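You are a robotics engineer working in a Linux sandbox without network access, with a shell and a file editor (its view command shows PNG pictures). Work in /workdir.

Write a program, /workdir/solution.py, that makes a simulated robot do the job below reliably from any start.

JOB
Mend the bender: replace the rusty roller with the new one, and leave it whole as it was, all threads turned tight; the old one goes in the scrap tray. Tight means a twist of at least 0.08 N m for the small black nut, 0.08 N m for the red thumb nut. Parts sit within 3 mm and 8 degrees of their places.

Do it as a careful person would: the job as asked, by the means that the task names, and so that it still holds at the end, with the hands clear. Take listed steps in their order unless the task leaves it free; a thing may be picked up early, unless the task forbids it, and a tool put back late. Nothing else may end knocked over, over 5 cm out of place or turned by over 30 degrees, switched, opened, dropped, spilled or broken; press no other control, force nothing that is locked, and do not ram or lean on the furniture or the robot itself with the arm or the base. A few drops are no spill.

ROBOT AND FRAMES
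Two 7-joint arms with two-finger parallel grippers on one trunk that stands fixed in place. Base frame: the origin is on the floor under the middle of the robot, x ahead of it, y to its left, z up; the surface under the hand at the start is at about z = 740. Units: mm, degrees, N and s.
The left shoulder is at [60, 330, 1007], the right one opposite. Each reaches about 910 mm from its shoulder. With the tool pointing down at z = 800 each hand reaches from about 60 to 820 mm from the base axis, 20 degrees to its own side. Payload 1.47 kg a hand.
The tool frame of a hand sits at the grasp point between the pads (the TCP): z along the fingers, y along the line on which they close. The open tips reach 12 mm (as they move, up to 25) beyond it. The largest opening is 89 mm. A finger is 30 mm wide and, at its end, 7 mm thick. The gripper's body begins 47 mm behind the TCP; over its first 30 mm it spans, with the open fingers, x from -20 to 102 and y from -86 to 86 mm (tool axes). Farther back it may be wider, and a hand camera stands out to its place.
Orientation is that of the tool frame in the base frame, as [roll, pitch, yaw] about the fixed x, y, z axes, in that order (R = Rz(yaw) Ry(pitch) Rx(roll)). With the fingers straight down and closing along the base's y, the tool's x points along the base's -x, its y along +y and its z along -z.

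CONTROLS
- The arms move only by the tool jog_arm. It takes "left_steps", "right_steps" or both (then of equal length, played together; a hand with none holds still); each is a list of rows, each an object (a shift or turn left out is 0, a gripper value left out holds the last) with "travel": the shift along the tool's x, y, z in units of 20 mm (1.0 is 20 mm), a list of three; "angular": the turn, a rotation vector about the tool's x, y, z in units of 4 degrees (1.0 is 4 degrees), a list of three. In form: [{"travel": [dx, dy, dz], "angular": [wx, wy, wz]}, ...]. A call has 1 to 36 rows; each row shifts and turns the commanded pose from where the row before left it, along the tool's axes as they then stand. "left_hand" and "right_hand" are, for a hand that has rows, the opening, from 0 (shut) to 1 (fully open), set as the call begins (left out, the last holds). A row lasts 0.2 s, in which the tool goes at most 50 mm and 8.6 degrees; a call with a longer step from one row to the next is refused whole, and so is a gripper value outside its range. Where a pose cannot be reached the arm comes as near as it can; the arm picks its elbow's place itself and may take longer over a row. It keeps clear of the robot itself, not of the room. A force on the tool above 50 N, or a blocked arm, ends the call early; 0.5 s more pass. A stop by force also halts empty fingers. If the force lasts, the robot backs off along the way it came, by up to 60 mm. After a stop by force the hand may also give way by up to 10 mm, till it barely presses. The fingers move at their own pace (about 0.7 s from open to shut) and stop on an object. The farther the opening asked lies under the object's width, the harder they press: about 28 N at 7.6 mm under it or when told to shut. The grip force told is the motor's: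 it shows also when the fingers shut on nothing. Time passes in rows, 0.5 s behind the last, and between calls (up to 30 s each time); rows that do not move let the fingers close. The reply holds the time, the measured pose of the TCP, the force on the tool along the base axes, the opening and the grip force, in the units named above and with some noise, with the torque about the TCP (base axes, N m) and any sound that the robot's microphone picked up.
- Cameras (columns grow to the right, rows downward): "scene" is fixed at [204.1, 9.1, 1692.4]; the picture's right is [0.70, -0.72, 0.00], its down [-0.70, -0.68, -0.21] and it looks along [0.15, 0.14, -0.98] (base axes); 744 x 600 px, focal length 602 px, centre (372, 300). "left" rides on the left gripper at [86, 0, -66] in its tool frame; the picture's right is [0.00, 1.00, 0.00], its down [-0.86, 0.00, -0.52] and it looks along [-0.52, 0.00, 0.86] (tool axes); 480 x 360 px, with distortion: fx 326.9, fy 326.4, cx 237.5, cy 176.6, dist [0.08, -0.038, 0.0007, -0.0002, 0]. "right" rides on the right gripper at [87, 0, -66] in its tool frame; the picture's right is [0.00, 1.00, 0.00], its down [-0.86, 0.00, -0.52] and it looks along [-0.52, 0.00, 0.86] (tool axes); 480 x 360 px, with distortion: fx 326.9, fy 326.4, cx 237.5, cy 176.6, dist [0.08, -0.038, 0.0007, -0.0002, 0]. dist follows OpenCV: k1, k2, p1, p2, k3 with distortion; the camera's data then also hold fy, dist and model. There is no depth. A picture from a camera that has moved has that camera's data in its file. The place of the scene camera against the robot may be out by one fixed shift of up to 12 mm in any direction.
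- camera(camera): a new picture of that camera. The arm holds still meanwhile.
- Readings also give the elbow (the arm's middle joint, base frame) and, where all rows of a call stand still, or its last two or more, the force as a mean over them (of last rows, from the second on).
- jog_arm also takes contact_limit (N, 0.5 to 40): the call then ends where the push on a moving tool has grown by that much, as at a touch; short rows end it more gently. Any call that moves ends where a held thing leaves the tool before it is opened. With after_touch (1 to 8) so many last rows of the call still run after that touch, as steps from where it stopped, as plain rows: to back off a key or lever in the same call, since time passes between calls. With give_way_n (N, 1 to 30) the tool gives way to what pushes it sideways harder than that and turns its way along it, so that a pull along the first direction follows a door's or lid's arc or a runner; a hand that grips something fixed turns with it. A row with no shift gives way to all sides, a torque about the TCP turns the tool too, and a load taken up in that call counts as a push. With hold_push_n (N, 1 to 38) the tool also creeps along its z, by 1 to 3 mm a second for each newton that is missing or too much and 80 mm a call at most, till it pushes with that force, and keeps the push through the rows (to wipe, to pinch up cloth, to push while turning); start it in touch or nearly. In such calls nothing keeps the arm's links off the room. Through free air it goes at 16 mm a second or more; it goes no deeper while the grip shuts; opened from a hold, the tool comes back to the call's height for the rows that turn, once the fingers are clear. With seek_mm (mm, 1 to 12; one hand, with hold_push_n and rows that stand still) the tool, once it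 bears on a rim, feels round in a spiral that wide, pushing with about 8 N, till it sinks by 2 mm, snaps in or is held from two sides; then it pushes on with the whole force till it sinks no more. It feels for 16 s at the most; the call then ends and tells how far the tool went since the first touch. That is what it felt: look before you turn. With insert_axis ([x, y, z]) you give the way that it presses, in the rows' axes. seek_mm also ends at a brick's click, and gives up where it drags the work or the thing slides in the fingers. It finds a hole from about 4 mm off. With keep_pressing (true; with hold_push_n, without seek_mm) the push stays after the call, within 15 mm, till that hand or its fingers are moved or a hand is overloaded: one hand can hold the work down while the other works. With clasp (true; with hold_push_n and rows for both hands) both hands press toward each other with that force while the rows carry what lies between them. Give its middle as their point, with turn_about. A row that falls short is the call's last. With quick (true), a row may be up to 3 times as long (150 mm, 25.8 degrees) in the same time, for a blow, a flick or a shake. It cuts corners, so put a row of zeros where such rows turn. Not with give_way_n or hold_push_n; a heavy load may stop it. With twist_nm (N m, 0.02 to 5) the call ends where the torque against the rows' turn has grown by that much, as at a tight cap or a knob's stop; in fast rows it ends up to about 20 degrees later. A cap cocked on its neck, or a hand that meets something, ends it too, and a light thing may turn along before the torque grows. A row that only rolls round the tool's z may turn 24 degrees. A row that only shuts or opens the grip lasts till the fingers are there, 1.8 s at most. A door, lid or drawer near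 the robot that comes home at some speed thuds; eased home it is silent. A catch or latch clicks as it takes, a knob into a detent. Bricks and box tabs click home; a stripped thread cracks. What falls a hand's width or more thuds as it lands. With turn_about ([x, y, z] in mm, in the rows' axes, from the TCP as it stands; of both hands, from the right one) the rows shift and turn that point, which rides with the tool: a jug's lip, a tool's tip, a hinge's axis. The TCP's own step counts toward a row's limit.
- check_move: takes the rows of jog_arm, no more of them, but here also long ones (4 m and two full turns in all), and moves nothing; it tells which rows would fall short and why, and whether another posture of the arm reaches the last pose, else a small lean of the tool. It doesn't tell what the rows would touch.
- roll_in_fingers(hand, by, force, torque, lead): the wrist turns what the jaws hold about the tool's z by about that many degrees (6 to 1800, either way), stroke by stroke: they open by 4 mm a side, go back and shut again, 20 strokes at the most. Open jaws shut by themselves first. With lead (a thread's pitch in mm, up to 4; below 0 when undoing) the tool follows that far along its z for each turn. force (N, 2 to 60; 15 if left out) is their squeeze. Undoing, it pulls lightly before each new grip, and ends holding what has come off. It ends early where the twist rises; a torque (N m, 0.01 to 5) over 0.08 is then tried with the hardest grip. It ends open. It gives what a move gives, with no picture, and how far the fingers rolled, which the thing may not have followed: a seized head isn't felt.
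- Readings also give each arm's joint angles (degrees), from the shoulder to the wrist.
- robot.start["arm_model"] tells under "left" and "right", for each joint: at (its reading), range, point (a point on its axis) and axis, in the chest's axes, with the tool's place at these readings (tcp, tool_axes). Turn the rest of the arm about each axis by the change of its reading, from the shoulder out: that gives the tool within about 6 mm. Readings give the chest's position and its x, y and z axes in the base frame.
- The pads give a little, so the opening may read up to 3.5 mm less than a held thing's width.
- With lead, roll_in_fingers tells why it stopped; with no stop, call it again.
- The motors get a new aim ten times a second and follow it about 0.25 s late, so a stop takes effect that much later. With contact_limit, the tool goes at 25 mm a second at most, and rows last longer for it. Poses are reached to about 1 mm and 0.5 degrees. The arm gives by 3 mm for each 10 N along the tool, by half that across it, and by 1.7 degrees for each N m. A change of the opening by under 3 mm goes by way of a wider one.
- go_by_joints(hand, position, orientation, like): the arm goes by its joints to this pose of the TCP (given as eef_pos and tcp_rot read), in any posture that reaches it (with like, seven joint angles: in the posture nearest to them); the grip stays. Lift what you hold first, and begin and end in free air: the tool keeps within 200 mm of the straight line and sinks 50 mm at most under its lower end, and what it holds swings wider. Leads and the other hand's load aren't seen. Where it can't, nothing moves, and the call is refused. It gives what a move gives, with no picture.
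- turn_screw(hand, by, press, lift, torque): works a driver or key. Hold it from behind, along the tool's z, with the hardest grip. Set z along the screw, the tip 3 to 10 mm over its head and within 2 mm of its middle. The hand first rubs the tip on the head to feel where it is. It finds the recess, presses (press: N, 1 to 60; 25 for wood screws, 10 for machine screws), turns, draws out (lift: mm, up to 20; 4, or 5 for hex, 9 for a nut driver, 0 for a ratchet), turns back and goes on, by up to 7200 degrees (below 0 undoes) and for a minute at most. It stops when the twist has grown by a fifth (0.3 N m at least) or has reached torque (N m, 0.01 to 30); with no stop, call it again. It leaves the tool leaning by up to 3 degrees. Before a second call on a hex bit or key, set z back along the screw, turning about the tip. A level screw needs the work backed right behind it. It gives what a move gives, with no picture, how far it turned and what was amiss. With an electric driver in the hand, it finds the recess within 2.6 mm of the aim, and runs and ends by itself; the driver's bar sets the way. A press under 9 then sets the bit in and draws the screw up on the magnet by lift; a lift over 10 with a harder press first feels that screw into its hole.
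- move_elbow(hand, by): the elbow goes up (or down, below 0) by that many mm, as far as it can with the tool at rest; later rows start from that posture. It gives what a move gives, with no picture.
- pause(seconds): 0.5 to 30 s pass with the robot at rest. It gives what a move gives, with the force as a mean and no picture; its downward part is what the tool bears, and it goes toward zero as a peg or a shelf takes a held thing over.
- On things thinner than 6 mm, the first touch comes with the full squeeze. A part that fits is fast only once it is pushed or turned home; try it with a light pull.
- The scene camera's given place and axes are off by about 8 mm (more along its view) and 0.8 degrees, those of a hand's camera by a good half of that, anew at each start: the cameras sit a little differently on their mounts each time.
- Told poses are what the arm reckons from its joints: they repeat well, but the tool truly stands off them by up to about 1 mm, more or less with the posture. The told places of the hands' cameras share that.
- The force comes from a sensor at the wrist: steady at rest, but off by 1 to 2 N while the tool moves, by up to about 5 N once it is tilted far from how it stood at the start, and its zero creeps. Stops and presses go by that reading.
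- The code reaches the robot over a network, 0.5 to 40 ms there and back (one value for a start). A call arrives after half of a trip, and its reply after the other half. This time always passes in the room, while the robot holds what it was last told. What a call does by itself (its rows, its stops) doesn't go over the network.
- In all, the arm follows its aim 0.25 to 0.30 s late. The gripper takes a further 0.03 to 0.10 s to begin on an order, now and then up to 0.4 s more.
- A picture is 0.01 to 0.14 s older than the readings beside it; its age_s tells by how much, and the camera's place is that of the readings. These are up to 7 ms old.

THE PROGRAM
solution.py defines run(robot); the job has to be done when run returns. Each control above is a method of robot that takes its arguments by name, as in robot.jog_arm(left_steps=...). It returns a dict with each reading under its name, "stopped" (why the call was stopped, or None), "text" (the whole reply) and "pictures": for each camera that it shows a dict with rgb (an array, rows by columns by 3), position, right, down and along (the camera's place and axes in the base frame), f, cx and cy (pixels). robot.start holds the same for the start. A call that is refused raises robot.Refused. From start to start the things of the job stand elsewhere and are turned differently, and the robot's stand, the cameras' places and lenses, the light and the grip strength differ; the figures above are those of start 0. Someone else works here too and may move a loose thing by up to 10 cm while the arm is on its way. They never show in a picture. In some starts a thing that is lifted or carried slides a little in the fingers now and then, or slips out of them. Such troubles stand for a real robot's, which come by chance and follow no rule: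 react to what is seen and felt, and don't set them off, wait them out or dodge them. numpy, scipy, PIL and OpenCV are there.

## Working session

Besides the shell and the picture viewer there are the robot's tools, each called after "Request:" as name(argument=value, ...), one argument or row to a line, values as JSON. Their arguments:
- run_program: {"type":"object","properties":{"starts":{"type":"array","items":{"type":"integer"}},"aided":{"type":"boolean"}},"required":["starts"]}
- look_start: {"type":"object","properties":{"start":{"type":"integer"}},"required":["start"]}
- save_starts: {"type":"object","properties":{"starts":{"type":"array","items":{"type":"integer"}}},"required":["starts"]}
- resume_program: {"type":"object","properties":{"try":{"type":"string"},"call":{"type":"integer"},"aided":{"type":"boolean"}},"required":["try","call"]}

Start 0 reads:
time_s: 0.0
left_eef_pos: [403.1, 227.1, 1043.4]
left_tcp_rot: [180.0, 0.0, 179.9]
left_force: [0.0, 0.0, 0.0]
left_moment: [0.0, 0.0, 0.0]
left_opening: 88.8
left_finger_force: 0.0
left_joint angles: [50.9, -27.2, -27.6, 127.0, -12.5, 77.7, -151.4]
left_elbow: [19.9, 416.9, 1288.9]
right_eef_pos: [446.1, -122.8, 1028.1]
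right_tcp_rot: [180.0, -0.1, 180.0]
right_force: [0.0, 0.0, 0.0]
right_moment: [0.0, 0.0, 0.0]
right_opening: 88.8
right_finger_force: 0.0
right_joint angles: [45.9, -8.1, -16.5, 115.3, -2.4, 72.5, -149.8]
right_elbow: [77.0, -333.9, 1304.2]
chest position: [0.1, -0.0, 1006.9]
chest axes: [[1.0, 0.0, 0.0], [0.0, 1.0, 0.0], [0.0, 0.0, 1.0]]
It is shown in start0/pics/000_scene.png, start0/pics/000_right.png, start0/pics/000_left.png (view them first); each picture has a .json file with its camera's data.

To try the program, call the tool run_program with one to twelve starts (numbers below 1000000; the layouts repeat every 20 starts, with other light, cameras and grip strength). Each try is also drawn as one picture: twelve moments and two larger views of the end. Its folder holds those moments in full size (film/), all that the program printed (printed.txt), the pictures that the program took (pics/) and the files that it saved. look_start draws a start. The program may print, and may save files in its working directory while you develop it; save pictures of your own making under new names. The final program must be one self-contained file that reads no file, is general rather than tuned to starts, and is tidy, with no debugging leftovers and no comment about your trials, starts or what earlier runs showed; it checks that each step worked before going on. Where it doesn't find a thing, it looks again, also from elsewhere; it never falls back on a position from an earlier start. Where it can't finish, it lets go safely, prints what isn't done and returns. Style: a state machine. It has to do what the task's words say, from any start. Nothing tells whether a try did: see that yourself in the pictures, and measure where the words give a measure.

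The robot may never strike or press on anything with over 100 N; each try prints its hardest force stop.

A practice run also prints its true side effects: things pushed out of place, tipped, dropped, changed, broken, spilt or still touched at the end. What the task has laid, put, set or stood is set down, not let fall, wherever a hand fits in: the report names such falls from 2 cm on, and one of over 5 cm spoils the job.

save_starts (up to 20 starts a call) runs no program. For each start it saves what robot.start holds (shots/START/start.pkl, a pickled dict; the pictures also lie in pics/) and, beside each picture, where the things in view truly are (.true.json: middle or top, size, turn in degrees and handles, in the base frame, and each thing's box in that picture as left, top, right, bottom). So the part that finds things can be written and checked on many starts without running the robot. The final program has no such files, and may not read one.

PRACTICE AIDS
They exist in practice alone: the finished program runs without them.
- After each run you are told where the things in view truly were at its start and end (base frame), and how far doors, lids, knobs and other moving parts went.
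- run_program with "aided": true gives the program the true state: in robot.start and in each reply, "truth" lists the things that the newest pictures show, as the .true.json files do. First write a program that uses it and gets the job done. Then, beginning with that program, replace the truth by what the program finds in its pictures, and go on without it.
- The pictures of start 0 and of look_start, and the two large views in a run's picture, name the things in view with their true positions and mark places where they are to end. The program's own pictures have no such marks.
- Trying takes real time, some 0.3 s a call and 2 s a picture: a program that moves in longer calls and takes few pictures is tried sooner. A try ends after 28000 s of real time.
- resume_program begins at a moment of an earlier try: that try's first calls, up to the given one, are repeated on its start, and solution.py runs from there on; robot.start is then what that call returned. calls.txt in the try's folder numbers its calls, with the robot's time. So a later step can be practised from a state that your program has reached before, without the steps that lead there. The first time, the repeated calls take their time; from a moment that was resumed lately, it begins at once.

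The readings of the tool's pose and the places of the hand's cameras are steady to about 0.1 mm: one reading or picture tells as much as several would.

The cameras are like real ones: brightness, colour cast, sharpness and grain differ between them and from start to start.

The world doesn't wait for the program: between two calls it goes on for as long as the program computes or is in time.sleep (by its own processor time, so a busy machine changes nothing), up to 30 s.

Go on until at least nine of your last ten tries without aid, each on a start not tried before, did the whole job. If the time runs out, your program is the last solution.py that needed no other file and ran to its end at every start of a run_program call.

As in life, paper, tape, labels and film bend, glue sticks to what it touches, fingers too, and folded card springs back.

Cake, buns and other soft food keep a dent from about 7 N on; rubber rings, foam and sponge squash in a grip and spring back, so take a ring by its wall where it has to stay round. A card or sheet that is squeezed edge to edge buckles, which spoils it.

```bash
cd /workdir; ls -laR . | head -50; cat start0/pics/*.json; nproc; free -g; python3 -V
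```

```text
.:
total 16
drwxr-xr-x  4 agent agent 4096 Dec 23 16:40 .
drwxr-xr-x 22 root  root  4096 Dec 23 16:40 ..
drwxr-xr-x  2 agent agent 4096 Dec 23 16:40 pics
drwxr-xr-x  3 agent agent 4096 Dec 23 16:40 start0

./pics:
total 8
drwxr-xr-x 2 agent agent 4096 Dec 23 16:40 .
drwxr-xr-x 4 agent agent 4096 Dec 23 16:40 ..

./start0:
total 12
drwxr-xr-x 3 agent agent 4096 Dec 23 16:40 .
drwxr-xr-x 4 agent agent 4096 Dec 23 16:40 ..
drwxr-xr-x 2 agent agent 4096 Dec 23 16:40 pics

./start0/pics:
total 1292
drwxr-xr-x 2 agent agent   4096 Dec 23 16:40 .
drwxr-xr-x 3 agent agent   4096 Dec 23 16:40 ..
-rw-r--r-- 1 agent agent    269 Jan  1  1970 000_left.json
-rw-r--r-- 1 agent agent 285445 Jan  1  1970 000_left.png
-rw-r--r-- 1 agent agent    270 Jan  1  1970 000_right.json
-rw-r--r-- 1 agent agent 241435 Jan  1  1970 000_right.png
-rw-r--r-- 1 agent agent    193 Jan  1  1970 000_scene.json
-rw-r--r-- 1 agent agent 771766 Jan  1  1970 000_scene.png
{"position": [315.6, 226.7, 1109.7], "right": [0.002, 1.0, 0.0005], "down": [0.8558, -0.0019, 0.5173], "along": [0.5173, -0.0006, -0.8558], "f": 326.9, "cx": 237.5, "cy": 176.6, "fy": 326.4, "dist": [0.08, -0.038, 0.0007, -0.0002, 0], "model": "radial", "age_s": 0.045}{"position": [359.5, -123.2, 1093.3], "right": [0.0009, 1.0, 0.0003], "down": [0.8562, -0.001, 0.5165], "along": [0.5165, -0.0002, -0.8562], "f": 326.9, "cx": 237.5, "cy": 176.6, "fy": 326.4, "dist": [0.08, -0.038, 0.0007, -0.0002, 0], "model": "radial", "age_s": 0.018}{"position": [204.1, 9.1, 1692.4], "right": [0.696, -0.7181, 0.0], "down": [-0.7024, -0.6808, -0.2077], "along": [0.1491, 0.1445, -0.9782], "f": 601.7, "cx": 372.0, "cy": 300.0, "age_s": 0.024}2
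               total        used        free      shared  buff/cache   available
Mem:               3           0           3           0           0           3
Swap:              0           0           0
Python 3.13.15
```

View /workdir/start0/pics/000_scene.png

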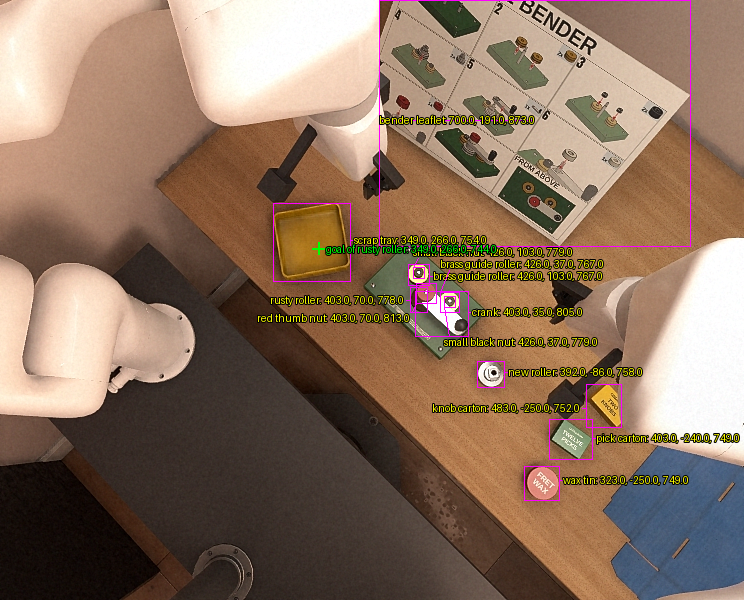

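View /workdir/start0/pics/000_right.png

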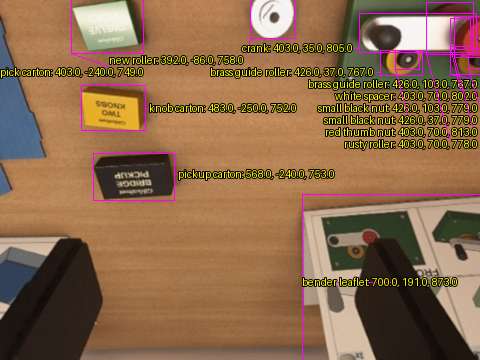

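View /workdir/start0/pics/000_left.png

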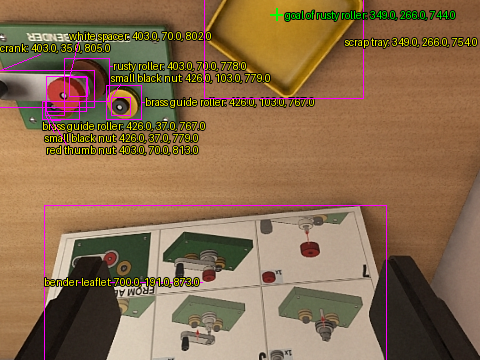

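Request:
save_starts(
  starts=[0,1,2,3,4,5,6,7,8,9,10,11,12,13,14,15,16,17,18,19],
)

```text
shots/0: start.pkl, pics/000_scene.true.json, pics/000_right.true.json, pics/000_left.true.json
shots/1: start.pkl, pics/000_scene.true.json, pics/000_right.true.json, pics/000_left.true.json
shots/2: start.pkl, pics/000_scene.true.json, pics/000_right.true.json, pics/000_left.true.json
shots/3: start.pkl, pics/000_scene.true.json, pics/000_right.true.json, pics/000_left.true.json
shots/4: start.pkl, pics/000_scene.true.json, pics/000_right.true.json, pics/000_left.true.json
shots/5: start.pkl, pics/000_scene.true.json, pics/000_right.true.json, pics/000_left.true.json
shots/6: start.pkl, pics/000_scene.true.json, pics/000_right.true.json, pics/000_left.true.json
shots/7: start.pkl, pics/000_scene.true.json, pics/000_right.true.json, pics/000_left.true.json
shots/8: start.pkl, pics/000_scene.true.json, pics/000_right.true.json, pics/000_left.true.json
shots/9: start.pkl, pics/000_scene.true.json, pics/000_right.true.json, pics/000_left.true.json
shots/10: start.pkl, pics/000_scene.true.json, pics/000_right.true.json, pics/000_left.true.json
shots/11: start.pkl, pics/000_scene.true.json, pics/000_right.true.json, pics/000_left.true.json
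shots/12: start.pkl, pics/000_scene.true.json, pics/000_right.true.json, pics/000_left.true.json
shots/13: start.pkl, pics/000_scene.true.json, pics/000_right.true.json, pics/000_left.true.json
shots/14: start.pkl, pics/000_scene.true.json, pics/000_right.true.json, pics/000_left.true.json
shots/15: start.pkl, pics/000_scene.true.json, pics/000_right.true.json, pics/000_left.true.json
shots/16: start.pkl, pics/000_scene.true.json, pics/000_right.true.json, pics/000_left.true.json
shots/17: start.pkl, pics/000_scene.true.json, pics/000_right.true.json, pics/000_left.true.json
shots/18: start.pkl, pics/000_scene.true.json, pics/000_right.true.json, pics/000_left.true.json
shots/19: start.pkl, pics/000_scene.true.json, pics/000_right.true.json, pics/000_left.true.json
```

```bash
cd /workdir; ls -R shots/0; cat shots/0/pics/000_scene.true.json; echo; python3 -c "
import pickle
d=pickle.load(open('shots/0/start.pkl','rb'))
for k,v in d.items():
    if k=='pictures':
        for c,p in v.items():
            print(c,{a:(b if a!='rgb' else b.shape) for a,b in p.items()})
    else: print(k,repr(v))
"
```

```text
shots/0:
pics
start.pkl

shots/0/pics:
000_left.json
000_left.png
000_left.true.json
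000_right.json
000_right.png
000_right.true.json
000_scene.json
000_scene.png
000_scene.true.json
{"time_s": 0.0, "things": [{"name": "new roller", "centre": [392.0, -86.0, 758.0], "size": [39.0, 39.0, 36.0], "yaw": -131.0, "tilt": 0, "foot_top_z": [740.0, 776.0], "box": [477, 361, 504, 387]}, {"name": "brass guide roller", "centre": [426.0, 103.0, 767.0], "size": [31.0, 31.0, 14.0], "yaw": -90.0, "tilt": 0, "foot_top_z": [760.0, 774.0], "box": [408, 264, 429, 285]}, {"name": "brass guide roller", "centre": [426.0, 37.0, 767.0], "size": [31.0, 31.0, 14.0], "yaw": -90.0, "tilt": 0, "foot_top_z": [760.0, 774.0], "box": [440, 292, 459, 312]}, {"name": "crank", "centre": [403.0, 35.0, 805.0], "size": [96.0, 26.0, 41.0], "yaw": -90.0, "tilt": 3, "foot_top_z": [783.0, 828.0], "box": [415, 291, 468, 336]}, {"name": "white spacer", "centre": [403.0, 70.0, 802.0], "size": [21.0, 21.0, 10.0], "yaw": -90.0, "tilt": 2, "foot_top_z": [796.0, 807.0]}, {"name": "small black nut", "centre": [426.0, 103.0, 779.0], "size": [15.0, 15.0, 9.0], "yaw": -90.0, "tilt": 0, "foot_top_z": [775.0, 784.0], "box": [413, 267, 424, 278]}, {"name": "small black nut", "centre": [426.0, 37.0, 779.0], "size": [15.0, 15.0, 9.0], "yaw": -90.0, "tilt": 0, "foot_top_z": [775.0, 784.0], "box": [444, 296, 455, 307]}, {"name": "red thumb nut", "centre": [403.0, 70.0, 813.0], "size": [27.0, 27.0, 13.0], "yaw": -90.0, "tilt": 0, "foot_top_z": [807.0, 820.0], "box": [416, 283, 436, 303]}, {"name": "rusty roller", "centre": [403.0, 70.0, 778.0], "size": [39.0, 39.0, 36.0], "yaw": -90.0, "tilt": 0, "foot_top_z": [760.0, 796.0], "box": [410, 287, 427, 312]}, {"name": "scrap", "top": [349.0, 266.0, 744.0], "size": [104.0, 104.0], "yaw": -125.0}, {"name": "scrap tray", "centre": [349.0, 266.0, 754.0], "size": [110.0, 110.0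, 28.0], "yaw": -125.0, "tilt": 0, "foot_top_z": [740.0, 768.0], "box": [273, 203, 350, 281]}, {"name": "pick carton", "centre": [403.0, -240.0, 749.0], "size": [50.0, 38.0, 18.0], "yaw": -82.0, "tilt": 0, "foot_top_z": [740.0, 758.0], "box": [549, 419, 592, 459]}, {"name": "knob carton", "centre": [483.0, -250.0, 752.0], "size": [56.0, 36.0, 24.0], "yaw": -96.0, "tilt": 0, "foot_top_z": [740.0, 764.0], "box": [586, 384, 621, 427]}, {"name": "pickup carton", "centre": [568.0, -240.0, 753.0], "size": [82.0, 46.0, 26.0], "yaw": -86.0, "tilt": 0, "foot_top_z": [740.0, 766.0]}, {"name": "wax tin", "centre": [323.0, -250.0, 749.0], "size": [47.0, 47.0, 19.0], "yaw": -90.0, "tilt": 0, "foot_top_z": [740.0, 759.0], "box": [524, 466, 559, 500]}, {"name": "bender leaflet", "centre": [700.0, 191.0, 873.0], "size": [420.0, 193.0, 265.0], "yaw": -84.0, "tilt": 0, "foot_top_z": [740.0, 1005.0], "box": [379, 0, 690, 246]}]}
stopped None
text 'time_s: 0.0\nleft_eef_pos: [403.1, 227.1, 1043.4]\nleft_tcp_rot: [180.0, 0.0, 179.9]\nleft_force: [0.0, 0.0, 0.0]\nleft_moment: [0.0, 0.0, 0.0]\nleft_opening: 88.8\nleft_finger_force: 0.0\nleft_joint angles: [50.9, -27.2, -27.6, 127.0, -12.5, 77.7, -151.4]\nleft_elbow: [19.9, 416.9, 1288.9]\nright_eef_pos: [446.1, -122.8, 1028.1]\nright_tcp_rot: [180.0, -0.1, 180.0]\nright_force: [0.0, 0.0, 0.0]\nright_moment: [0.0, 0.0, 0.0]\nright_opening: 88.8\nright_finger_force: 0.0\nright_joint angles: [45.9, -8.1, -16.5, 115.3, -2.4, 72.5, -149.8]\nright_elbow: [77.0, -333.9, 1304.2]\nchest position: [0.1, -0.0, 1006.9]\nchest axes: [[1.0, 0.0, 0.0], [0.0, 1.0, 0.0], [0.0, 0.0, 1.0]]'
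time_s 0.0
left_eef_pos [403.1, 227.1, 1043.4]
left_tcp_rot [180.0, 0.0, 179.9]
left_force [0.0, 0.0, 0.0]
left_moment [0.0, 0.0, 0.0]
left_opening 88.8
left_finger_force 0.0
left_joint angles [50.9, -27.2, -27.6, 127.0, -12.5, 77.7, -151.4]
left_elbow [19.9, 416.9, 1288.9]
right_eef_pos [446.1, -122.8, 1028.1]
right_tcp_rot [180.0, -0.1, 180.0]
right_force [0.0, 0.0, 0.0]
right_moment [0.0, 0.0, 0.0]
right_opening 88.8
right_finger_force 0.0
right_joint angles [45.9, -8.1, -16.5, 115.3, -2.4, 72.5, -149.8]
right_elbow [77.0, -333.9, 1304.2]
chest position [0.1, -0.0, 1006.9]
chest axes [[1.0, 0.0, 0.0], [0.0, 1.0, 0.0], [0.0, 0.0, 1.0]]
scene {'position': array([ 204.1,    9.1, 1692.4]), 'right': array([ 0.696 , -0.7181,  0.    ]), 'down': array([-0.7024, -0.6808, -0.2077]), 'along': array([ 0.1491,  0.1445, -0.9782]), 'f': 601.7, 'cx': 372.0, 'cy': 300.0, 'age_s': 0.024, 'rgb': (600, 744, 3)}
right {'position': array([ 359.5, -123.2, 1093.3]), 'right': array([9.e-04, 1.e+00, 3.e-04]), 'down': array([ 0.8562, -0.001 ,  0.5165]), 'along': array([ 5.165e-01, -2.000e-04, -8.562e-01]), 'f': 326.9, 'cx': 237.5, 'cy': 176.6, 'fy': 326.4, 'dist': array([ 0.08  , -0.038 ,  0.0007, -0.0002,  0.    ]), 'model': 'radial', 'age_s': 0.018, 'rgb': (360, 480, 3)}
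left {'position': array([ 315.6,  226.7, 1109.7]), 'right': array([2.e-03, 1.e+00, 5.e-04]), 'down': array([ 0.8558, -0.0019,  0.5173]), 'along': array([ 5.173e-01, -6.000e-04, -8.558e-01]), 'f': 326.9, 'cx': 237.5, 'cy': 176.6, 'fy': 326.4, 'dist': array([ 0.08  , -0.038 ,  0.0007, -0.0002,  0.    ]), 'model': 'radial', 'age_s': 0.045, 'rgb': (360, 480, 3)}
arm_model {'left': {'at': [50.88, -27.19, -27.58, 127.04, -12.5, 77.72, -151.41], 'range': [[-175.0, 175.0], [-116.0, 118.0], [-175.0, 175.0], [-3.0, 181.0], [-175.0, 175.0], [-95.0, 178.0], [-175.0, 175.0]], 'point': [[60.0, 330.0, 0.0], [60.0, 330.0, 0.0], [-24.5, 433.9, 260.6], [20.5, 417.1, 281.9], [336.3, 263.6, 283.0], [336.3, 263.6, 283.0], [403.0, 227.1, 186.1]], 'axis': [[0.0, 0.0, -1.0], [0.7759, 0.6309, 0.0], [0.2883, -0.3546, -0.8895], [0.428, 0.8787, -0.2116], [-0.8574, 0.4688, 0.2125], [0.4797, 0.8774, -0.0001], [-0.0001, 0.0001, 1.0]], 'slides': [False, False, False, False, False, False, False], 'tcp': [403.0, 227.1, 36.3], 'tool_axes': [[-1.0, 0.0013, -0.0001], [0.0013, 1.0, -0.0001], [0.0001, -0.0001, -1.0]]}, 'right': {'at': [45.89, -8.09, -16.53, 115.31, -2.4, 72.53, -149.76], 'range': [[-175.0, 175.0], [-116.0, 118.0], [-175.0, 175.0], [-3.0, 181.0], [-175.0, 175.0], [-95.0, 178.0], [-175.0, 175.0]], 'point': [[60.0, -330.0, 0.0], [60.0, -330.0, 0.0], [31.3, -359.6, 290.1], [76.7, -334.2, 297.2], [380.7, -160.8, 267.8], [380.7, -160.8, 267.8], [446.2, -122.6, 170.7]], 'axis': [[0.0, 0.0, 1.0], [-0.718, 0.696, 0.0], [-0.0979, -0.101, 0.9901], [-0.4923, 0.8695, 0.04], [0.8238, 0.4802, -0.3013], [-0.5036, 0.8639, 0.0001], [-0.001, -0.0005, -1.0]], 'slides': [False, False, False, False, False, False, False], 'tcp': [446.1, -122.6, 20.9], 'tool_axes': [[-1.0, 0.0001, 0.001], [0.0001, 1.0, -0.0005], [-0.001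, -0.0005, -1.0]]}}
```

```bash
cd /workdir; python3 -c "
import json,pickle
for s in range(20):
    T={}
    for c in ['scene','left','right']:
        for t in json.load(open(f'shots/{s}/pics/000_{c}.true.json'))['things']:
            T[(t['name'],tuple(t.get('centre',t.get('top'))))]=t
    d=pickle.load(open(f'shots/{s}/start.pkl','rb'))
    print('=====',s,d['left_eef_pos'],d['left_tcp_rot'],d['right_eef_pos'],d['right_tcp_rot'],d['chest position'],d['pictures']['scene']['position'],d['pictures']['scene']['along'])
    for k,t in T.items():
        print('   ',k,t['size'],t['yaw'],t.get('tilt'),t.get('foot_top_z'))
" > all.txt; head -120 all.txt
```

```text
===== 0 [403.1, 227.1, 1043.4] [180.0, 0.0, 179.9] [446.1, -122.8, 1028.1] [180.0, -0.1, 180.0] [0.1, -0.0, 1006.9] [ 204.1    9.1 1692.4] [ 0.1491  0.1445 -0.9782]
    ('new roller', (392.0, -86.0, 758.0)) [39.0, 39.0, 36.0] -131.0 0 [740.0, 776.0]
    ('brass guide roller', (426.0, 103.0, 767.0)) [31.0, 31.0, 14.0] -90.0 0 [760.0, 774.0]
    ('brass guide roller', (426.0, 37.0, 767.0)) [31.0, 31.0, 14.0] -90.0 0 [760.0, 774.0]
    ('crank', (403.0, 35.0, 805.0)) [96.0, 26.0, 41.0] -90.0 3 [783.0, 828.0]
    ('white spacer', (403.0, 70.0, 802.0)) [21.0, 21.0, 10.0] -90.0 2 [796.0, 807.0]
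    ('small black nut', (426.0, 103.0, 779.0)) [15.0, 15.0, 9.0] -90.0 0 [775.0, 784.0]
    ('small black nut', (426.0, 37.0, 779.0)) [15.0, 15.0, 9.0] -90.0 0 [775.0, 784.0]
    ('red thumb nut', (403.0, 70.0, 813.0)) [27.0, 27.0, 13.0] -90.0 0 [807.0, 820.0]
    ('rusty roller', (403.0, 70.0, 778.0)) [39.0, 39.0, 36.0] -90.0 0 [760.0, 796.0]
    ('scrap', (349.0, 266.0, 744.0)) [104.0, 104.0] -125.0 None None
    ('scrap tray', (349.0, 266.0, 754.0)) [110.0, 110.0, 28.0] -125.0 0 [740.0, 768.0]
    ('pick carton', (403.0, -240.0, 749.0)) [50.0, 38.0, 18.0] -82.0 0 [740.0, 758.0]
    ('knob carton', (483.0, -250.0, 752.0)) [56.0, 36.0, 24.0] -96.0 0 [740.0, 764.0]
    ('pickup carton', (568.0, -240.0, 753.0)) [82.0, 46.0, 26.0] -86.0 0 [740.0, 766.0]
    ('wax tin', (323.0, -250.0, 749.0)) [47.0, 47.0, 19.0] -90.0 0 [740.0, 759.0]
    ('bender leaflet', (700.0, 191.0, 873.0)) [420.0, 193.0, 265.0] -84.0 0 [740.0, 1005.0]
===== 1 [503.0, 335.7, 1016.8] [-179.9, 0.0, 180.0] [382.9, -83.6, 1103.2] [180.0, 0.1, 180.0] [0.0, 0.1, 1006.9] [   7.7 -289.5 1489.9] [ 0.4258  0.531  -0.7326]
    ('new roller', (438.0, 119.0, 758.0)) [39.0, 39.0, 36.0] 168.0 0 [740.0, 776.0]
    ('brass guide roller', (376.0, 53.0, 767.0)) [31.0, 31.0, 14.0] -90.0 0 [760.0, 774.0]
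    ('brass guide roller', (376.0, -13.0, 767.0)) [31.0, 31.0, 14.0] -90.0 0 [760.0, 774.0]
    ('crank', (353.0, -15.0, 805.0)) [96.0, 26.0, 41.0] -90.0 3 [783.0, 828.0]
    ('white spacer', (353.0, 20.0, 802.0)) [21.0, 21.0, 10.0] -90.0 2 [796.0, 807.0]
    ('small black nut', (376.0, 53.0, 779.0)) [15.0, 15.0, 9.0] -90.0 0 [775.0, 784.0]
    ('small black nut', (376.0, -13.0, 779.0)) [15.0, 15.0, 9.0] -90.0 0 [775.0, 784.0]
    ('red thumb nut', (353.0, 20.0, 813.0)) [27.0, 27.0, 13.0] -90.0 0 [807.0, 820.0]
    ('rusty roller', (353.0, 20.0, 778.0)) [39.0, 39.0, 36.0] -90.0 0 [760.0, 796.0]
    ('scrap', (307.0, 247.0, 744.0)) [104.0, 104.0] -60.0 None None
    ('bender leaflet', (592.0, 130.0, 873.0)) [420.0, 193.0, 265.0] -91.0 0 [740.0, 1005.0]
    ('scrap tray', (307.0, 247.0, 754.0)) [110.0, 110.0, 28.0] -60.0 0 [740.0, 768.0]
    ('pick carton', (353.0, -290.0, 749.0)) [50.0, 38.0, 18.0] -82.0 0 [740.0, 758.0]
    ('knob carton', (433.0, -300.0, 752.0)) [56.0, 36.0, 24.0] -96.0 0 [740.0, 764.0]
    ('pickup carton', (518.0, -290.0, 753.0)) [82.0, 46.0, 26.0] -86.0 0 [740.0, 766.0]
===== 2 [405.4, 223.8, 1034.9] [180.0, 0.1, 179.9] [383.6, -77.8, 1068.7] [-180.0, 0.1, -180.0] [0.1, -0.0, 1007.0] [ 167.8 -599.1 1165. ] [ 0.2385  0.9129 -0.3312]
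    ('new roller', (536.0, -17.0, 758.0)) [39.0, 39.0, 36.0] 98.0 0 [740.0, 776.0]
    ('brass guide roller', (426.0, 103.0, 767.0)) [31.0, 31.0, 14.0] -90.0 0 [760.0, 774.0]
    ('brass guide roller', (426.0, 37.0, 767.0)) [31.0, 31.0, 14.0] -90.0 0 [760.0, 774.0]
    ('crank', (403.0, 35.0, 805.0)) [96.0, 26.0, 41.0] -90.0 3 [783.0, 828.0]
    ('white spacer', (403.0, 70.0, 802.0)) [21.0, 21.0, 10.0] -90.0 2 [796.0, 807.0]
    ('small black nut', (426.0, 103.0, 779.0)) [15.0, 15.0, 9.0] -90.0 0 [775.0, 784.0]
    ('small black nut', (426.0, 37.0, 779.0)) [15.0, 15.0, 9.0] -90.0 0 [775.0, 784.0]
    ('red thumb nut', (403.0, 70.0, 813.0)) [27.0, 27.0, 13.0] -90.0 0 [807.0, 820.0]
    ('rusty roller', (403.0, 70.0, 778.0)) [39.0, 39.0, 36.0] -90.0 0 [760.0, 796.0]
    ('scrap', (329.0, 254.0, 744.0)) [104.0, 104.0] -68.0 None None
    ('scrap tray', (329.0, 254.0, 754.0)) [110.0, 110.0, 28.0] -68.0 0 [740.0, 768.0]
    ('pick carton', (403.0, -240.0, 749.0)) [50.0, 38.0, 18.0] -82.0 0 [740.0, 758.0]
    ('wax tin', (323.0, -250.0, 749.0)) [47.0, 47.0, 19.0] -90.0 0 [740.0, 759.0]
    ('bender leaflet', (703.0, 129.0, 873.0)) [420.0, 193.0, 265.0] -94.0 0 [740.0, 1005.0]
    ('knob carton', (483.0, -250.0, 752.0)) [56.0, 36.0, 24.0] -96.0 0 [740.0, 764.0]
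    ('pickup carton', (568.0, -240.0, 753.0)) [82.0, 46.0, 26.0] -86.0 0 [740.0, 766.0]
===== 3 [409.0, 411.8, 1112.9] [179.8, 0.2, 179.9] [461.2, -40.3, 1113.6] [179.9, 0.0, 180.0] [0.0, 0.0, 1007.0] [ 111.5  154.3 1737.7] [ 0.2142 -0.0411 -0.9759]
    ('new roller', (255.0, -102.0, 758.0)) [39.0, 39.0, 36.0] 53.0 0 [740.0, 776.0]
    ('brass guide roller', (376.0, 153.0, 767.0)) [31.0, 31.0, 14.0] -90.0 0 [760.0, 774.0]
    ('brass guide roller', (376.0, 87.0, 767.0)) [31.0, 31.0, 14.0] -90.0 0 [760.0, 774.0]
    ('crank', (353.0, 85.0, 805.0)) [96.0, 26.0, 41.0] -90.0 3 [783.0, 828.0]
    ('small black nut', (376.0, 153.0, 779.0)) [15.0, 15.0, 9.0] -90.0 0 [775.0, 784.0]
    ('small black nut', (376.0, 87.0, 779.0)) [15.0, 15.0, 9.0] -90.0 0 [775.0, 784.0]
    ('red thumb nut', (353.0, 120.0, 813.0)) [27.0, 27.0, 13.0] -90.0 0 [807.0, 820.0]
    ('rusty roller', (353.0, 120.0, 778.0)) [39.0, 39.0, 36.0] -90.0 0 [760.0, 796.0]
    ('scrap', (353.0, 367.0, 744.0)) [104.0, 104.0] -73.0 None None
    ('scrap tray', (353.0, 367.0, 754.0)) [110.0, 110.0, 28.0] -73.0 0 [740.0, 768.0]
    ('pickup carton', (518.0, -190.0, 753.0)) [82.0, 46.0, 26.0] -86.0 0 [740.0, 766.0]
    ('knob carton', (433.0, -200.0, 752.0)) [56.0, 36.0, 24.0] -96.0 0 [740.0, 764.0]
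    ('pick carton', (353.0, -190.0, 749.0)) [50.0, 38.0, 18.0] -82.0 0 [740.0, 758.0]
    ('bender leaflet', (656.0, 227.0, 873.0)) [420.0, 193.0, 265.0] -92.0 0 [740.0, 1005.0]
    ('wax tin', (273.0, -200.0, 749.0)) [47.0, 47.0, 19.0] -90.0 0 [740.0, 759.0]
===== 4 [497.5, 360.7, 1054.5] [-180.0, -0.1, 179.9] [388.0, -55.7, 1095.3] [-180.0, 0.1, 179.9] [-0.3, -0.1, 1007.1] [ 194.5 -495.  1302.9] [ 0.2824  0.8057 -0.5207]
    ('new roller', (409.0, -29.0, 758.0)) [39.0, 39.0, 36.0] 178.0 0 [740.0, 776.0]
    ('brass guide roller', (426.0, 153.0, 767.0)) [31.0, 31.0, 14.0] -90.0 0 [760.0, 774.0]
    ('brass guide roller', (426.0, 87.0, 767.0)) [31.0, 31.0, 14.0] -90.0 0 [760.0, 774.0]
    ('crank', (403.0, 85.0, 805.0)) [96.0, 26.0, 41.0] -90.0 3 [783.0, 828.0]
    ('white spacer', (403.0, 120.0, 802.0)) [21.0, 21.0, 10.0] -90.0 2 [796.0, 807.0]
    ('small black nut', (426.0, 153.0, 779.0)) [15.0, 15.0, 9.0] -90.0 0 [775.0, 784.0]
    ('small black nut', (426.0, 87.0, 779.0)) [15.0, 15.0, 9.0] -90.0 0 [775.0, 784.0]
    ('red thumb nut', (403.0, 120.0, 813.0)) [27.0, 27.0, 13.0] -90.0 0 [807.0, 820.0]
    ('rusty roller', (403.0, 120.0, 778.0)) [39.0, 39.0, 36.0] -90.0 0 [760.0, 796.0]
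    ('scrap', (458.0, 304.0, 744.0)) [104.0, 104.0] -108.0 None None
    ('scrap tray', (458.0, 304.0, 754.0)) [110.0, 110.0, 28.0] -108.0 0 [740.0, 768.0]
    ('bender leaflet', (709.0, 162.0, 873.0)) [420.0, 193.0, 265.0] -76.0 0 [740.0, 1005.0]
    ('pick carton', (403.0, -190.0, 749.0)) [50.0, 38.0, 18.0] -82.0 0 [740.0, 758.0]
    ('wax tin', (323.0, -200.0, 749.0)) [47.0, 47.0, 19.0] -90.0 0 [740.0, 759.0]
    ('knob carton', (483.0, -200.0, 752.0)) [56.0, 36.0, 24.0] -96.0 0 [740.0, 764.0]
    ('pickup carton', (568.0, -190.0, 753.0)) [82.0, 46.0, 26.0] -86.0 0 [740.0, 766.0]
===== 5 [388.3, 251.7, 1067.6] [-180.0, 0.0, -180.0] [427.4, -177.2, 1027.0] [180.0, 0.0, -180.0] [-0.1, 0.1, 1006.9] [ 139.4   78.5 1651.7] [ 0.2229  0.0398 -0.974 ]
    ('new roller', (322.0, -108.0, 758.0)) [39.0, 39.0, 36.0] 178.0 0 [740.0, 776.0]
    ('brass guide roller', (376.0, 53.0, 767.0)) [31.0, 31.0, 14.0] -90.0 0 [760.0, 774.0]
    ('brass guide roller', (376.0, -13.0, 767.0)) [31.0, 31.0, 14.0] -90.0 0 [760.0, 774.0]
    ('crank', (353.0, -14.0, 805.0)) [96.0, 26.0, 41.0] -90.0 3 [783.0, 828.0]
    ('white spacer', (353.0, 20.0, 802.0)) [21.0, 21.0, 10.0] -90.0 2 [796.0, 807.0]
    ('small black nut', (376.0, 53.0, 779.0)) [15.0, 15.0, 9.0] -90.0 0 [775.0, 784.0]
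    ('small black nut', (376.0, -13.0, 779.0)) [15.0, 15.0, 9.0] -90.0 0 [775.0, 784.0]
    ('red thumb nut', (353.0, 20.0, 813.0)) [27.0, 27.0, 13.0] -90.0 0 [807.0, 820.0]
    ('rusty roller', (353.0, 20.0, 778.0)) [39.0, 39.0, 36.0] -90.0 0 [760.0, 796.0]
    ('scrap', (403.0, 243.0, 744.0)) [104.0, 104.0] -111.0 None None
    ('knob carton', (433.0, -300.0, 752.0)) [56.0, 36.0, 24.0] -96.0 0 [740.0, 764.0]
    ('pick carton', (353.0, -290.0, 749.0)) [50.0, 38.0, 18.0] -82.0 0 [740.0, 758.0]
    ('pickup carton', (518.0, -290.0, 753.0)) [82.0, 46.0, 26.0] -86.0 0 [740.0, 766.0]
    ('scrap tray', (403.0, 243.0, 754.0)) [110.0, 110.0, 28.0] -111.0 0 [740.0, 768.0]
    ('wax tin', (273.0, -300.0, 749.0)) [47.0, 47.0, 19.0] -90.0 0 [740.0, 759.0]
    ('bender leaflet', (638.0, 4.0, 873.0)) [420.0, 193.0, 265.0] -104.0 0 [740.0, 1005.0]
===== 6 [360.6, 289.2, 1086.8] [-180.0, -0.1, 179.9] [390.5, -30.9, 1057.8] [180.0, 0.0, 180.0] [-0.1, -0.1, 1007.1] [ 183.7  161.  1699.1] [ 0.1783 -0.0327 -0.9834]
    ('new roller', (335.0, -51.0, 758.0)) [39.0, 39.0, 36.0] -62.0 0 [740.0, 776.0]
    ('brass guide roller', (376.0, 153.0, 767.0)) [31.0, 31.0, 14.0] -90.0 0 [760.0, 774.0]
    ('brass guide roller', (376.0, 87.0, 767.0)) [31.0, 31.0, 14.0] -90.0 0 [760.0, 774.0]
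    ('crank', (353.0, 86.0, 805.0)) [96.0, 26.0, 41.0] -90.0 3 [783.0, 828.0]
    ('white spacer', (353.0, 120.0, 802.0)) [21.0, 21.0, 10.0] -90.0 2 [796.0, 807.0]
    ('small black nut', (376.0, 153.0, 779.0)) [15.0, 15.0, 9.0] -90.0 0 [775.0, 784.0]
    ('small black nut', (376.0, 87.0, 779.0)) [15.0, 15.0, 9.0] -90.0 0 [775.0, 784.0]
    ('red thumb nut', (353.0, 120.0, 813.0)) [27.0, 27.0, 13.0] -90.0 0 [807.0, 820.0]
    ('rusty roller', (353.0, 120.0, 778.0)) [39.0, 39.0, 36.0] -90.0 0 [760.0, 796.0]
    ('scrap', (376.0, 305.0, 744.0)) [104.0, 104.0] -109.0 None None
    ('scrap tray', (376.0, 305.0, 754.0)) [110.0, 110.0, 28.0] -109.0 0 [740.0, 768.0]
    ('pick carton', (353.0, -190.0, 749.0)) [50.0, 38.0, 18.0] -82.0 0 [740.0, 758.0]
    ('knob carton', (433.0, -200.0, 752.0)) [56.0, 36.0, 24.0] -96.0 0 [740.0, 764.0]
    ('pickup carton', (518.0, -190.0, 753.0)) [82.0, 46.0, 26.0] -86.0 0 [740.0, 766.0]
    ('wax tin', (273.0, -200.0, 749.0)) [47.0, 47.0, 19.0] -90.0 0 [740.0, 759.0]
    ('bender leaflet', (660.0, 194.0, 873.0)) [420.0, 193.0, 265.0] -92.0 0 [740.0, 1005.0]
===== 7 [444.7, 328.2, 1051.6] [180.0, 0.1, -179.9] [448.7, -111.9, 1052.4] [180.0, 0.0, 180.0] [0.0, 0.2, 1007.0] [  19.   -49.3 1629.5] [ 0.4105  0.1478 -0.8998]
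    ('new roller', (310.0, 130.0, 758.0)) [39.0, 39.0, 36.0] -6.0 0 [740.0, 776.0]
    ('brass guide roller', (376.0, 53.0, 767.0)) [31.0, 31.0, 14.0] -90.0 0 [760.0, 774.0]Traceback (most recent call last):
  File "<string>", line 11, in <module>
    print('   ',k,t['size'],t['yaw'],t.get('tilt'),t.get('foot_top_z'))
                  ~^^^^^^^^
KeyError: 'size'
```

```bash
cd /workdir; mkdir -p v; python3 -c "
from PIL import Image
import pickle
for g in range(5):
    W=Image.new('RGB',(744*2,1200))
    for i in range(4):
        d=pickle.load(open(f'shots/{g*4+i}/start.pkl','rb'))
        W.paste(Image.fromarray(d['pictures']['scene']['rgb']),((i%2)*744,(i//2)*600))
    W.save(f'v/scenes{g}.png')
"
```

```text
(no output)
```

View /workdir/v/scenes0.png

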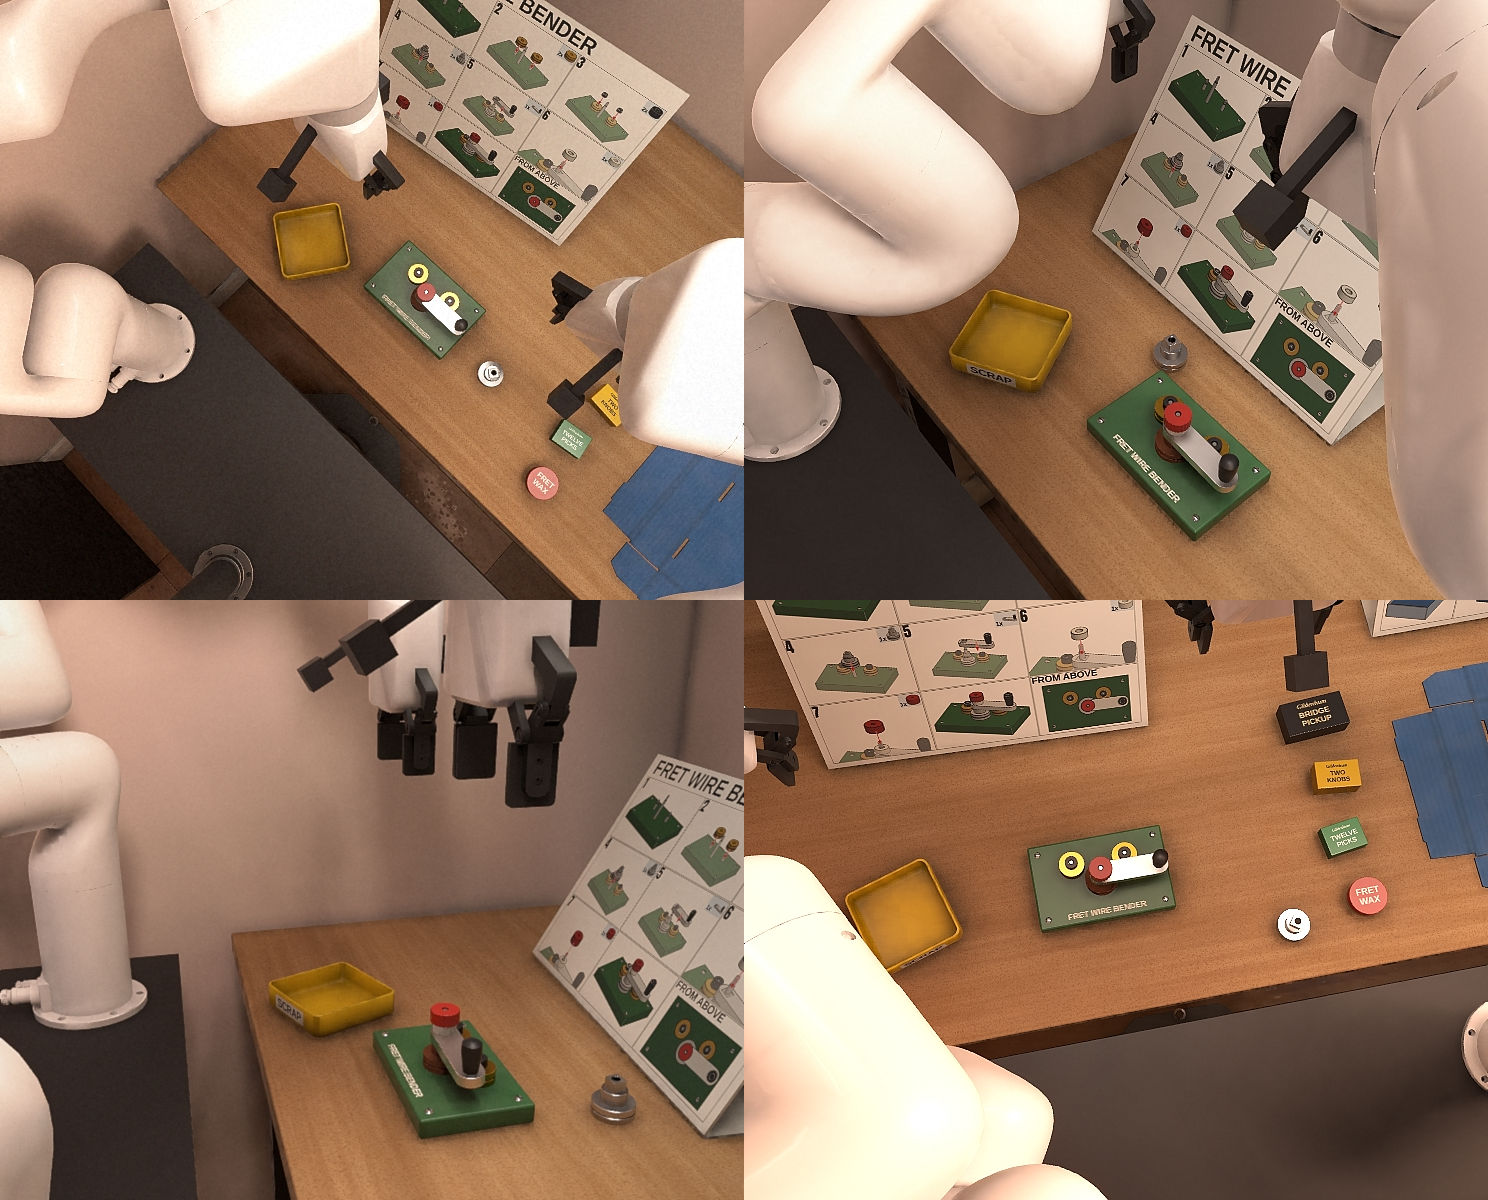

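```bash
cd /workdir; python3 -c "
import json,pickle
names=set()
for s in range(20):
    T={}
    for c in ['scene','left','right']:
        for t in json.load(open(f'shots/{s}/pics/000_{c}.true.json'))['things']:
            T[t['name']]=t
            names.add(t['name'])
    d=pickle.load(open(f'shots/{s}/start.pkl','rb'))
    def g(n):
        t=T.get(n)
        return None if t is None else ([int(x) for x in t.get('centre',[])],int(t.get('yaw',999)))
    print(s,'rusty',g('rusty roller'),'crank',g('crank'),'new',g('new roller'),'tray',g('scrap tray'),'leaf',g('bender leaflet'),'L',[int(x) for x in d['left_eef_pos']],'R',[int(x) for x in d['right_eef_pos']],'cam',d['pictures']['scene']['position'].astype(int), d['pictures']['scene']['f'])
    for n,t in T.items():
        if 'size' not in t: print('    ',t)
print(names)
"
```

```text
0 rusty ([403, 70, 778], -90) crank ([403, 35, 805], -90) new ([392, -86, 758], -131) tray ([349, 266, 754], -125) leaf ([700, 191, 873], -84) L [403, 227, 1043] R [446, -122, 1028] cam [ 204    9 1692] 601.7
1 rusty ([353, 20, 778], -90) crank ([353, -15, 805], -90) new ([438, 119, 758], 168) tray ([307, 247, 754], -60) leaf ([592, 130, 873], -91) L [503, 335, 1016] R [382, -83, 1103] cam [   7 -289 1489] 824.2
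2 rusty ([403, 70, 778], -90) crank ([403, 35, 805], -90) new ([536, -17, 758], 98) tray ([329, 254, 754], -68) leaf ([703, 129, 873], -94) L [405, 223, 1034] R [383, -77, 1068] cam [ 167 -599 1165] 824.2
3 rusty ([353, 120, 778], -90) crank ([353, 85, 805], -90) new ([255, -102, 758], 53) tray ([353, 367, 754], -73) leaf ([656, 227, 873], -92) L [409, 411, 1112] R [461, -40, 1113] cam [ 111  154 1737] 793.7
4 rusty ([403, 120, 778], -90) crank ([403, 85, 805], -90) new ([409, -29, 758], 178) tray ([458, 304, 754], -108) leaf ([709, 162, 873], -76) L [497, 360, 1054] R [388, -55, 1095] cam [ 194 -495 1302] 804.5
5 rusty ([353, 20, 778], -90) crank ([353, -14, 805], -90) new ([322, -108, 758], 178) tray ([403, 243, 754], -111) leaf ([638, 4, 873], -104) L [388, 251, 1067] R [427, -177, 1027] cam [ 139   78 1651] 679.1
6 rusty ([353, 120, 778], -90) crank ([353, 86, 805], -90) new ([335, -51, 758], -62) tray ([376, 305, 754], -109) leaf ([660, 194, 873], -92) L [360, 289, 1086] R [390, -30, 1057] cam [ 183  161 1699] 792.3
7 rusty ([353, 20, 778], -90) crank ([353, -15, 805], -90) new ([310, 130, 758], -6) tray ([304, 251, 754], -124) leaf ([581, 146, 873], -92) L [444, 328, 1051] R [448, -111, 1052] cam [  19  -49 1629] 822.0
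8 rusty ([353, 20, 778], -90) crank ([353, -15, 805], -90) new ([251, 5, 758], 173) tray ([380, 206, 754], -101) leaf ([654, 20, 873], -87) L [385, 255, 1066] R [445, -126, 1054] cam [ 143  152 1726] 752.2
9 rusty ([353, 20, 778], -90) crank ([353, -14, 805], -90) new ([333, -187, 758], 58) tray ([307, 208, 754], -121) leaf ([621, 116, 873], -91) L [420, 190, 1062] R [364, -142, 1102] cam [   7   63 1675] 788.3
10 rusty ([453, 20, 778], -90) crank ([453, -14, 805], -90) new ([553, 51, 758], -75) tray ([456, 249, 754], -109) leaf ([719, 161, 873], -98) L [387, 253, 1056] R [378, -100, 1106] cam [ 210  128 1674] 824.2
11 rusty ([353, 20, 778], -90) crank ([353, -15, 805], -90) new ([483, 112, 758], 29) tray ([360, 246, 754], -82) leaf ([668, 95, 873], -101) L [475, 304, 1015] R [386, -64, 1052] cam [ 206  176 1670] 707.6
12 rusty ([353, 20, 778], -90) crank ([353, -15, 805], -90) new ([293, -115, 758], -124) tray ([386, 224, 754], -114) leaf ([658, 130, 873], -92) L [426, 180, 1073] R [443, -134, 1029] cam [ 101  -82 1688] 724.4
     {'name': 'blue card box inner wall', 'centre': [403.0, -421.0, 741.0], 'handles': [[403.0, -403.0, 741.0]], 'moves': 'turns', 'axis': [1.0, 0.0, 0.0], 'pivot': [403.0, -447.0, 741.0], 'now': 0.0, 'shut_open': [90.0, 0.0], 'box': [-14, 74, 0, 117]}
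13 rusty ([403, 70, 778], -90) crank ([403, 36, 805], -90) new ([298, 164, 758], 148) tray ([436, 294, 754], -118) leaf ([727, 140, 873], -81) L [446, 440, 1076] R [456, -79, 1009] cam [ -76   26 2016] 824.2
14 rusty ([353, 20, 778], -90) crank ([353, -15, 805], -90) new ([462, 109, 758], 123) tray ([372, 269, 754], -61) leaf ([651, 166, 873], -100) L [453, 280, 1036] R [388, -51, 1108] cam [  77   60 1654] 824.2
15 rusty ([553, 20, 778], -90) crank ([553, -14, 805], -90) new ([717, -107, 758], -160) tray ([614, 260, 754], -87) leaf None L [396, 239, 1103] R [368, -131, 1088] cam [ 363 -331 1552] 824.2
16 rusty ([353, 70, 778], -90) crank ([353, 36, 805], -90) new ([288, -41, 758], 117) tray ([364, 298, 754], -99) leaf ([676, 216, 873], -100) L [408, 310, 1036] R [389, -35, 1050] cam [  15  299 2054] 824.2
17 rusty ([553, 20, 778], -90) crank ([553, -14, 805], -90) new ([585, -165, 758], 118) tray ([494, 241, 754], -120) leaf None L [346, 183, 1109] R [416, -202, 1074] cam [ 159   -7 1648] 824.2
     {'name': 'blue card box right front ear', 'centre': [475.0, -481.0, 741.0], 'handles': [[479.0, -458.0, 741.0]], 'moves': 'turns', 'axis': [1.0, 0.0, 0.0], 'pivot': [474.0, -510.0, 741.0], 'now': -0.0, 'shut_open': [90.0, 0.0], 'box': [-14, 90, 44, 128]}
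     {'name': 'blue card box inner wall', 'centre': [603.0, -421.0, 741.0], 'handles': [[603.0, -402.0, 741.0]], 'moves': 'turns', 'axis': [1.0, 0.0, 0.0], 'pivot': [603.0, -447.0, 741.0], 'now': 0.0, 'shut_open': [90.0, 0.0], 'box': [47, 132, 116, 245]}
18 rusty ([353, 20, 778], -90) crank ([353, -15, 805], -90) new ([501, -9, 758], -2) tray ([397, 221, 754], -87) leaf ([640, 91, 873], -89) L [405, 222, 1046] R [448, -111, 1028] cam [   0 -235 1517] 824.2
19 rusty ([353, 20, 778], -90) crank ([353, -14, 805], -90) new ([434, -142, 758], -20) tray ([307, 205, 754], -108) leaf ([638, 96, 873], -100) L [429, 171, 1034] R [419, -194, 1016] cam [ -21 -385 1523] 790.0
     {'name': 'blue card box inner wall', 'centre': [403.0, -421.0, 741.0], 'handles': [[403.0, -402.0, 741.0]], 'moves': 'turns', 'axis': [1.0, 0.0, 0.0], 'pivot': [403.0, -447.0, 741.0], 'now': 0.0, 'shut_open': [90.0, 0.0], 'box': [-15, -12, 59, 148]}
{'pickup carton', 'knob carton', 'blue card box right front ear', 'crank', 'white spacer', 'pick carton', 'bender leaflet', 'scrap', 'scrap tray', 'small black nut', 'rusty roller', 'blue card box inner wall', 'red thumb nut', 'new roller', 'wax tin', 'brass guide roller'}
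```

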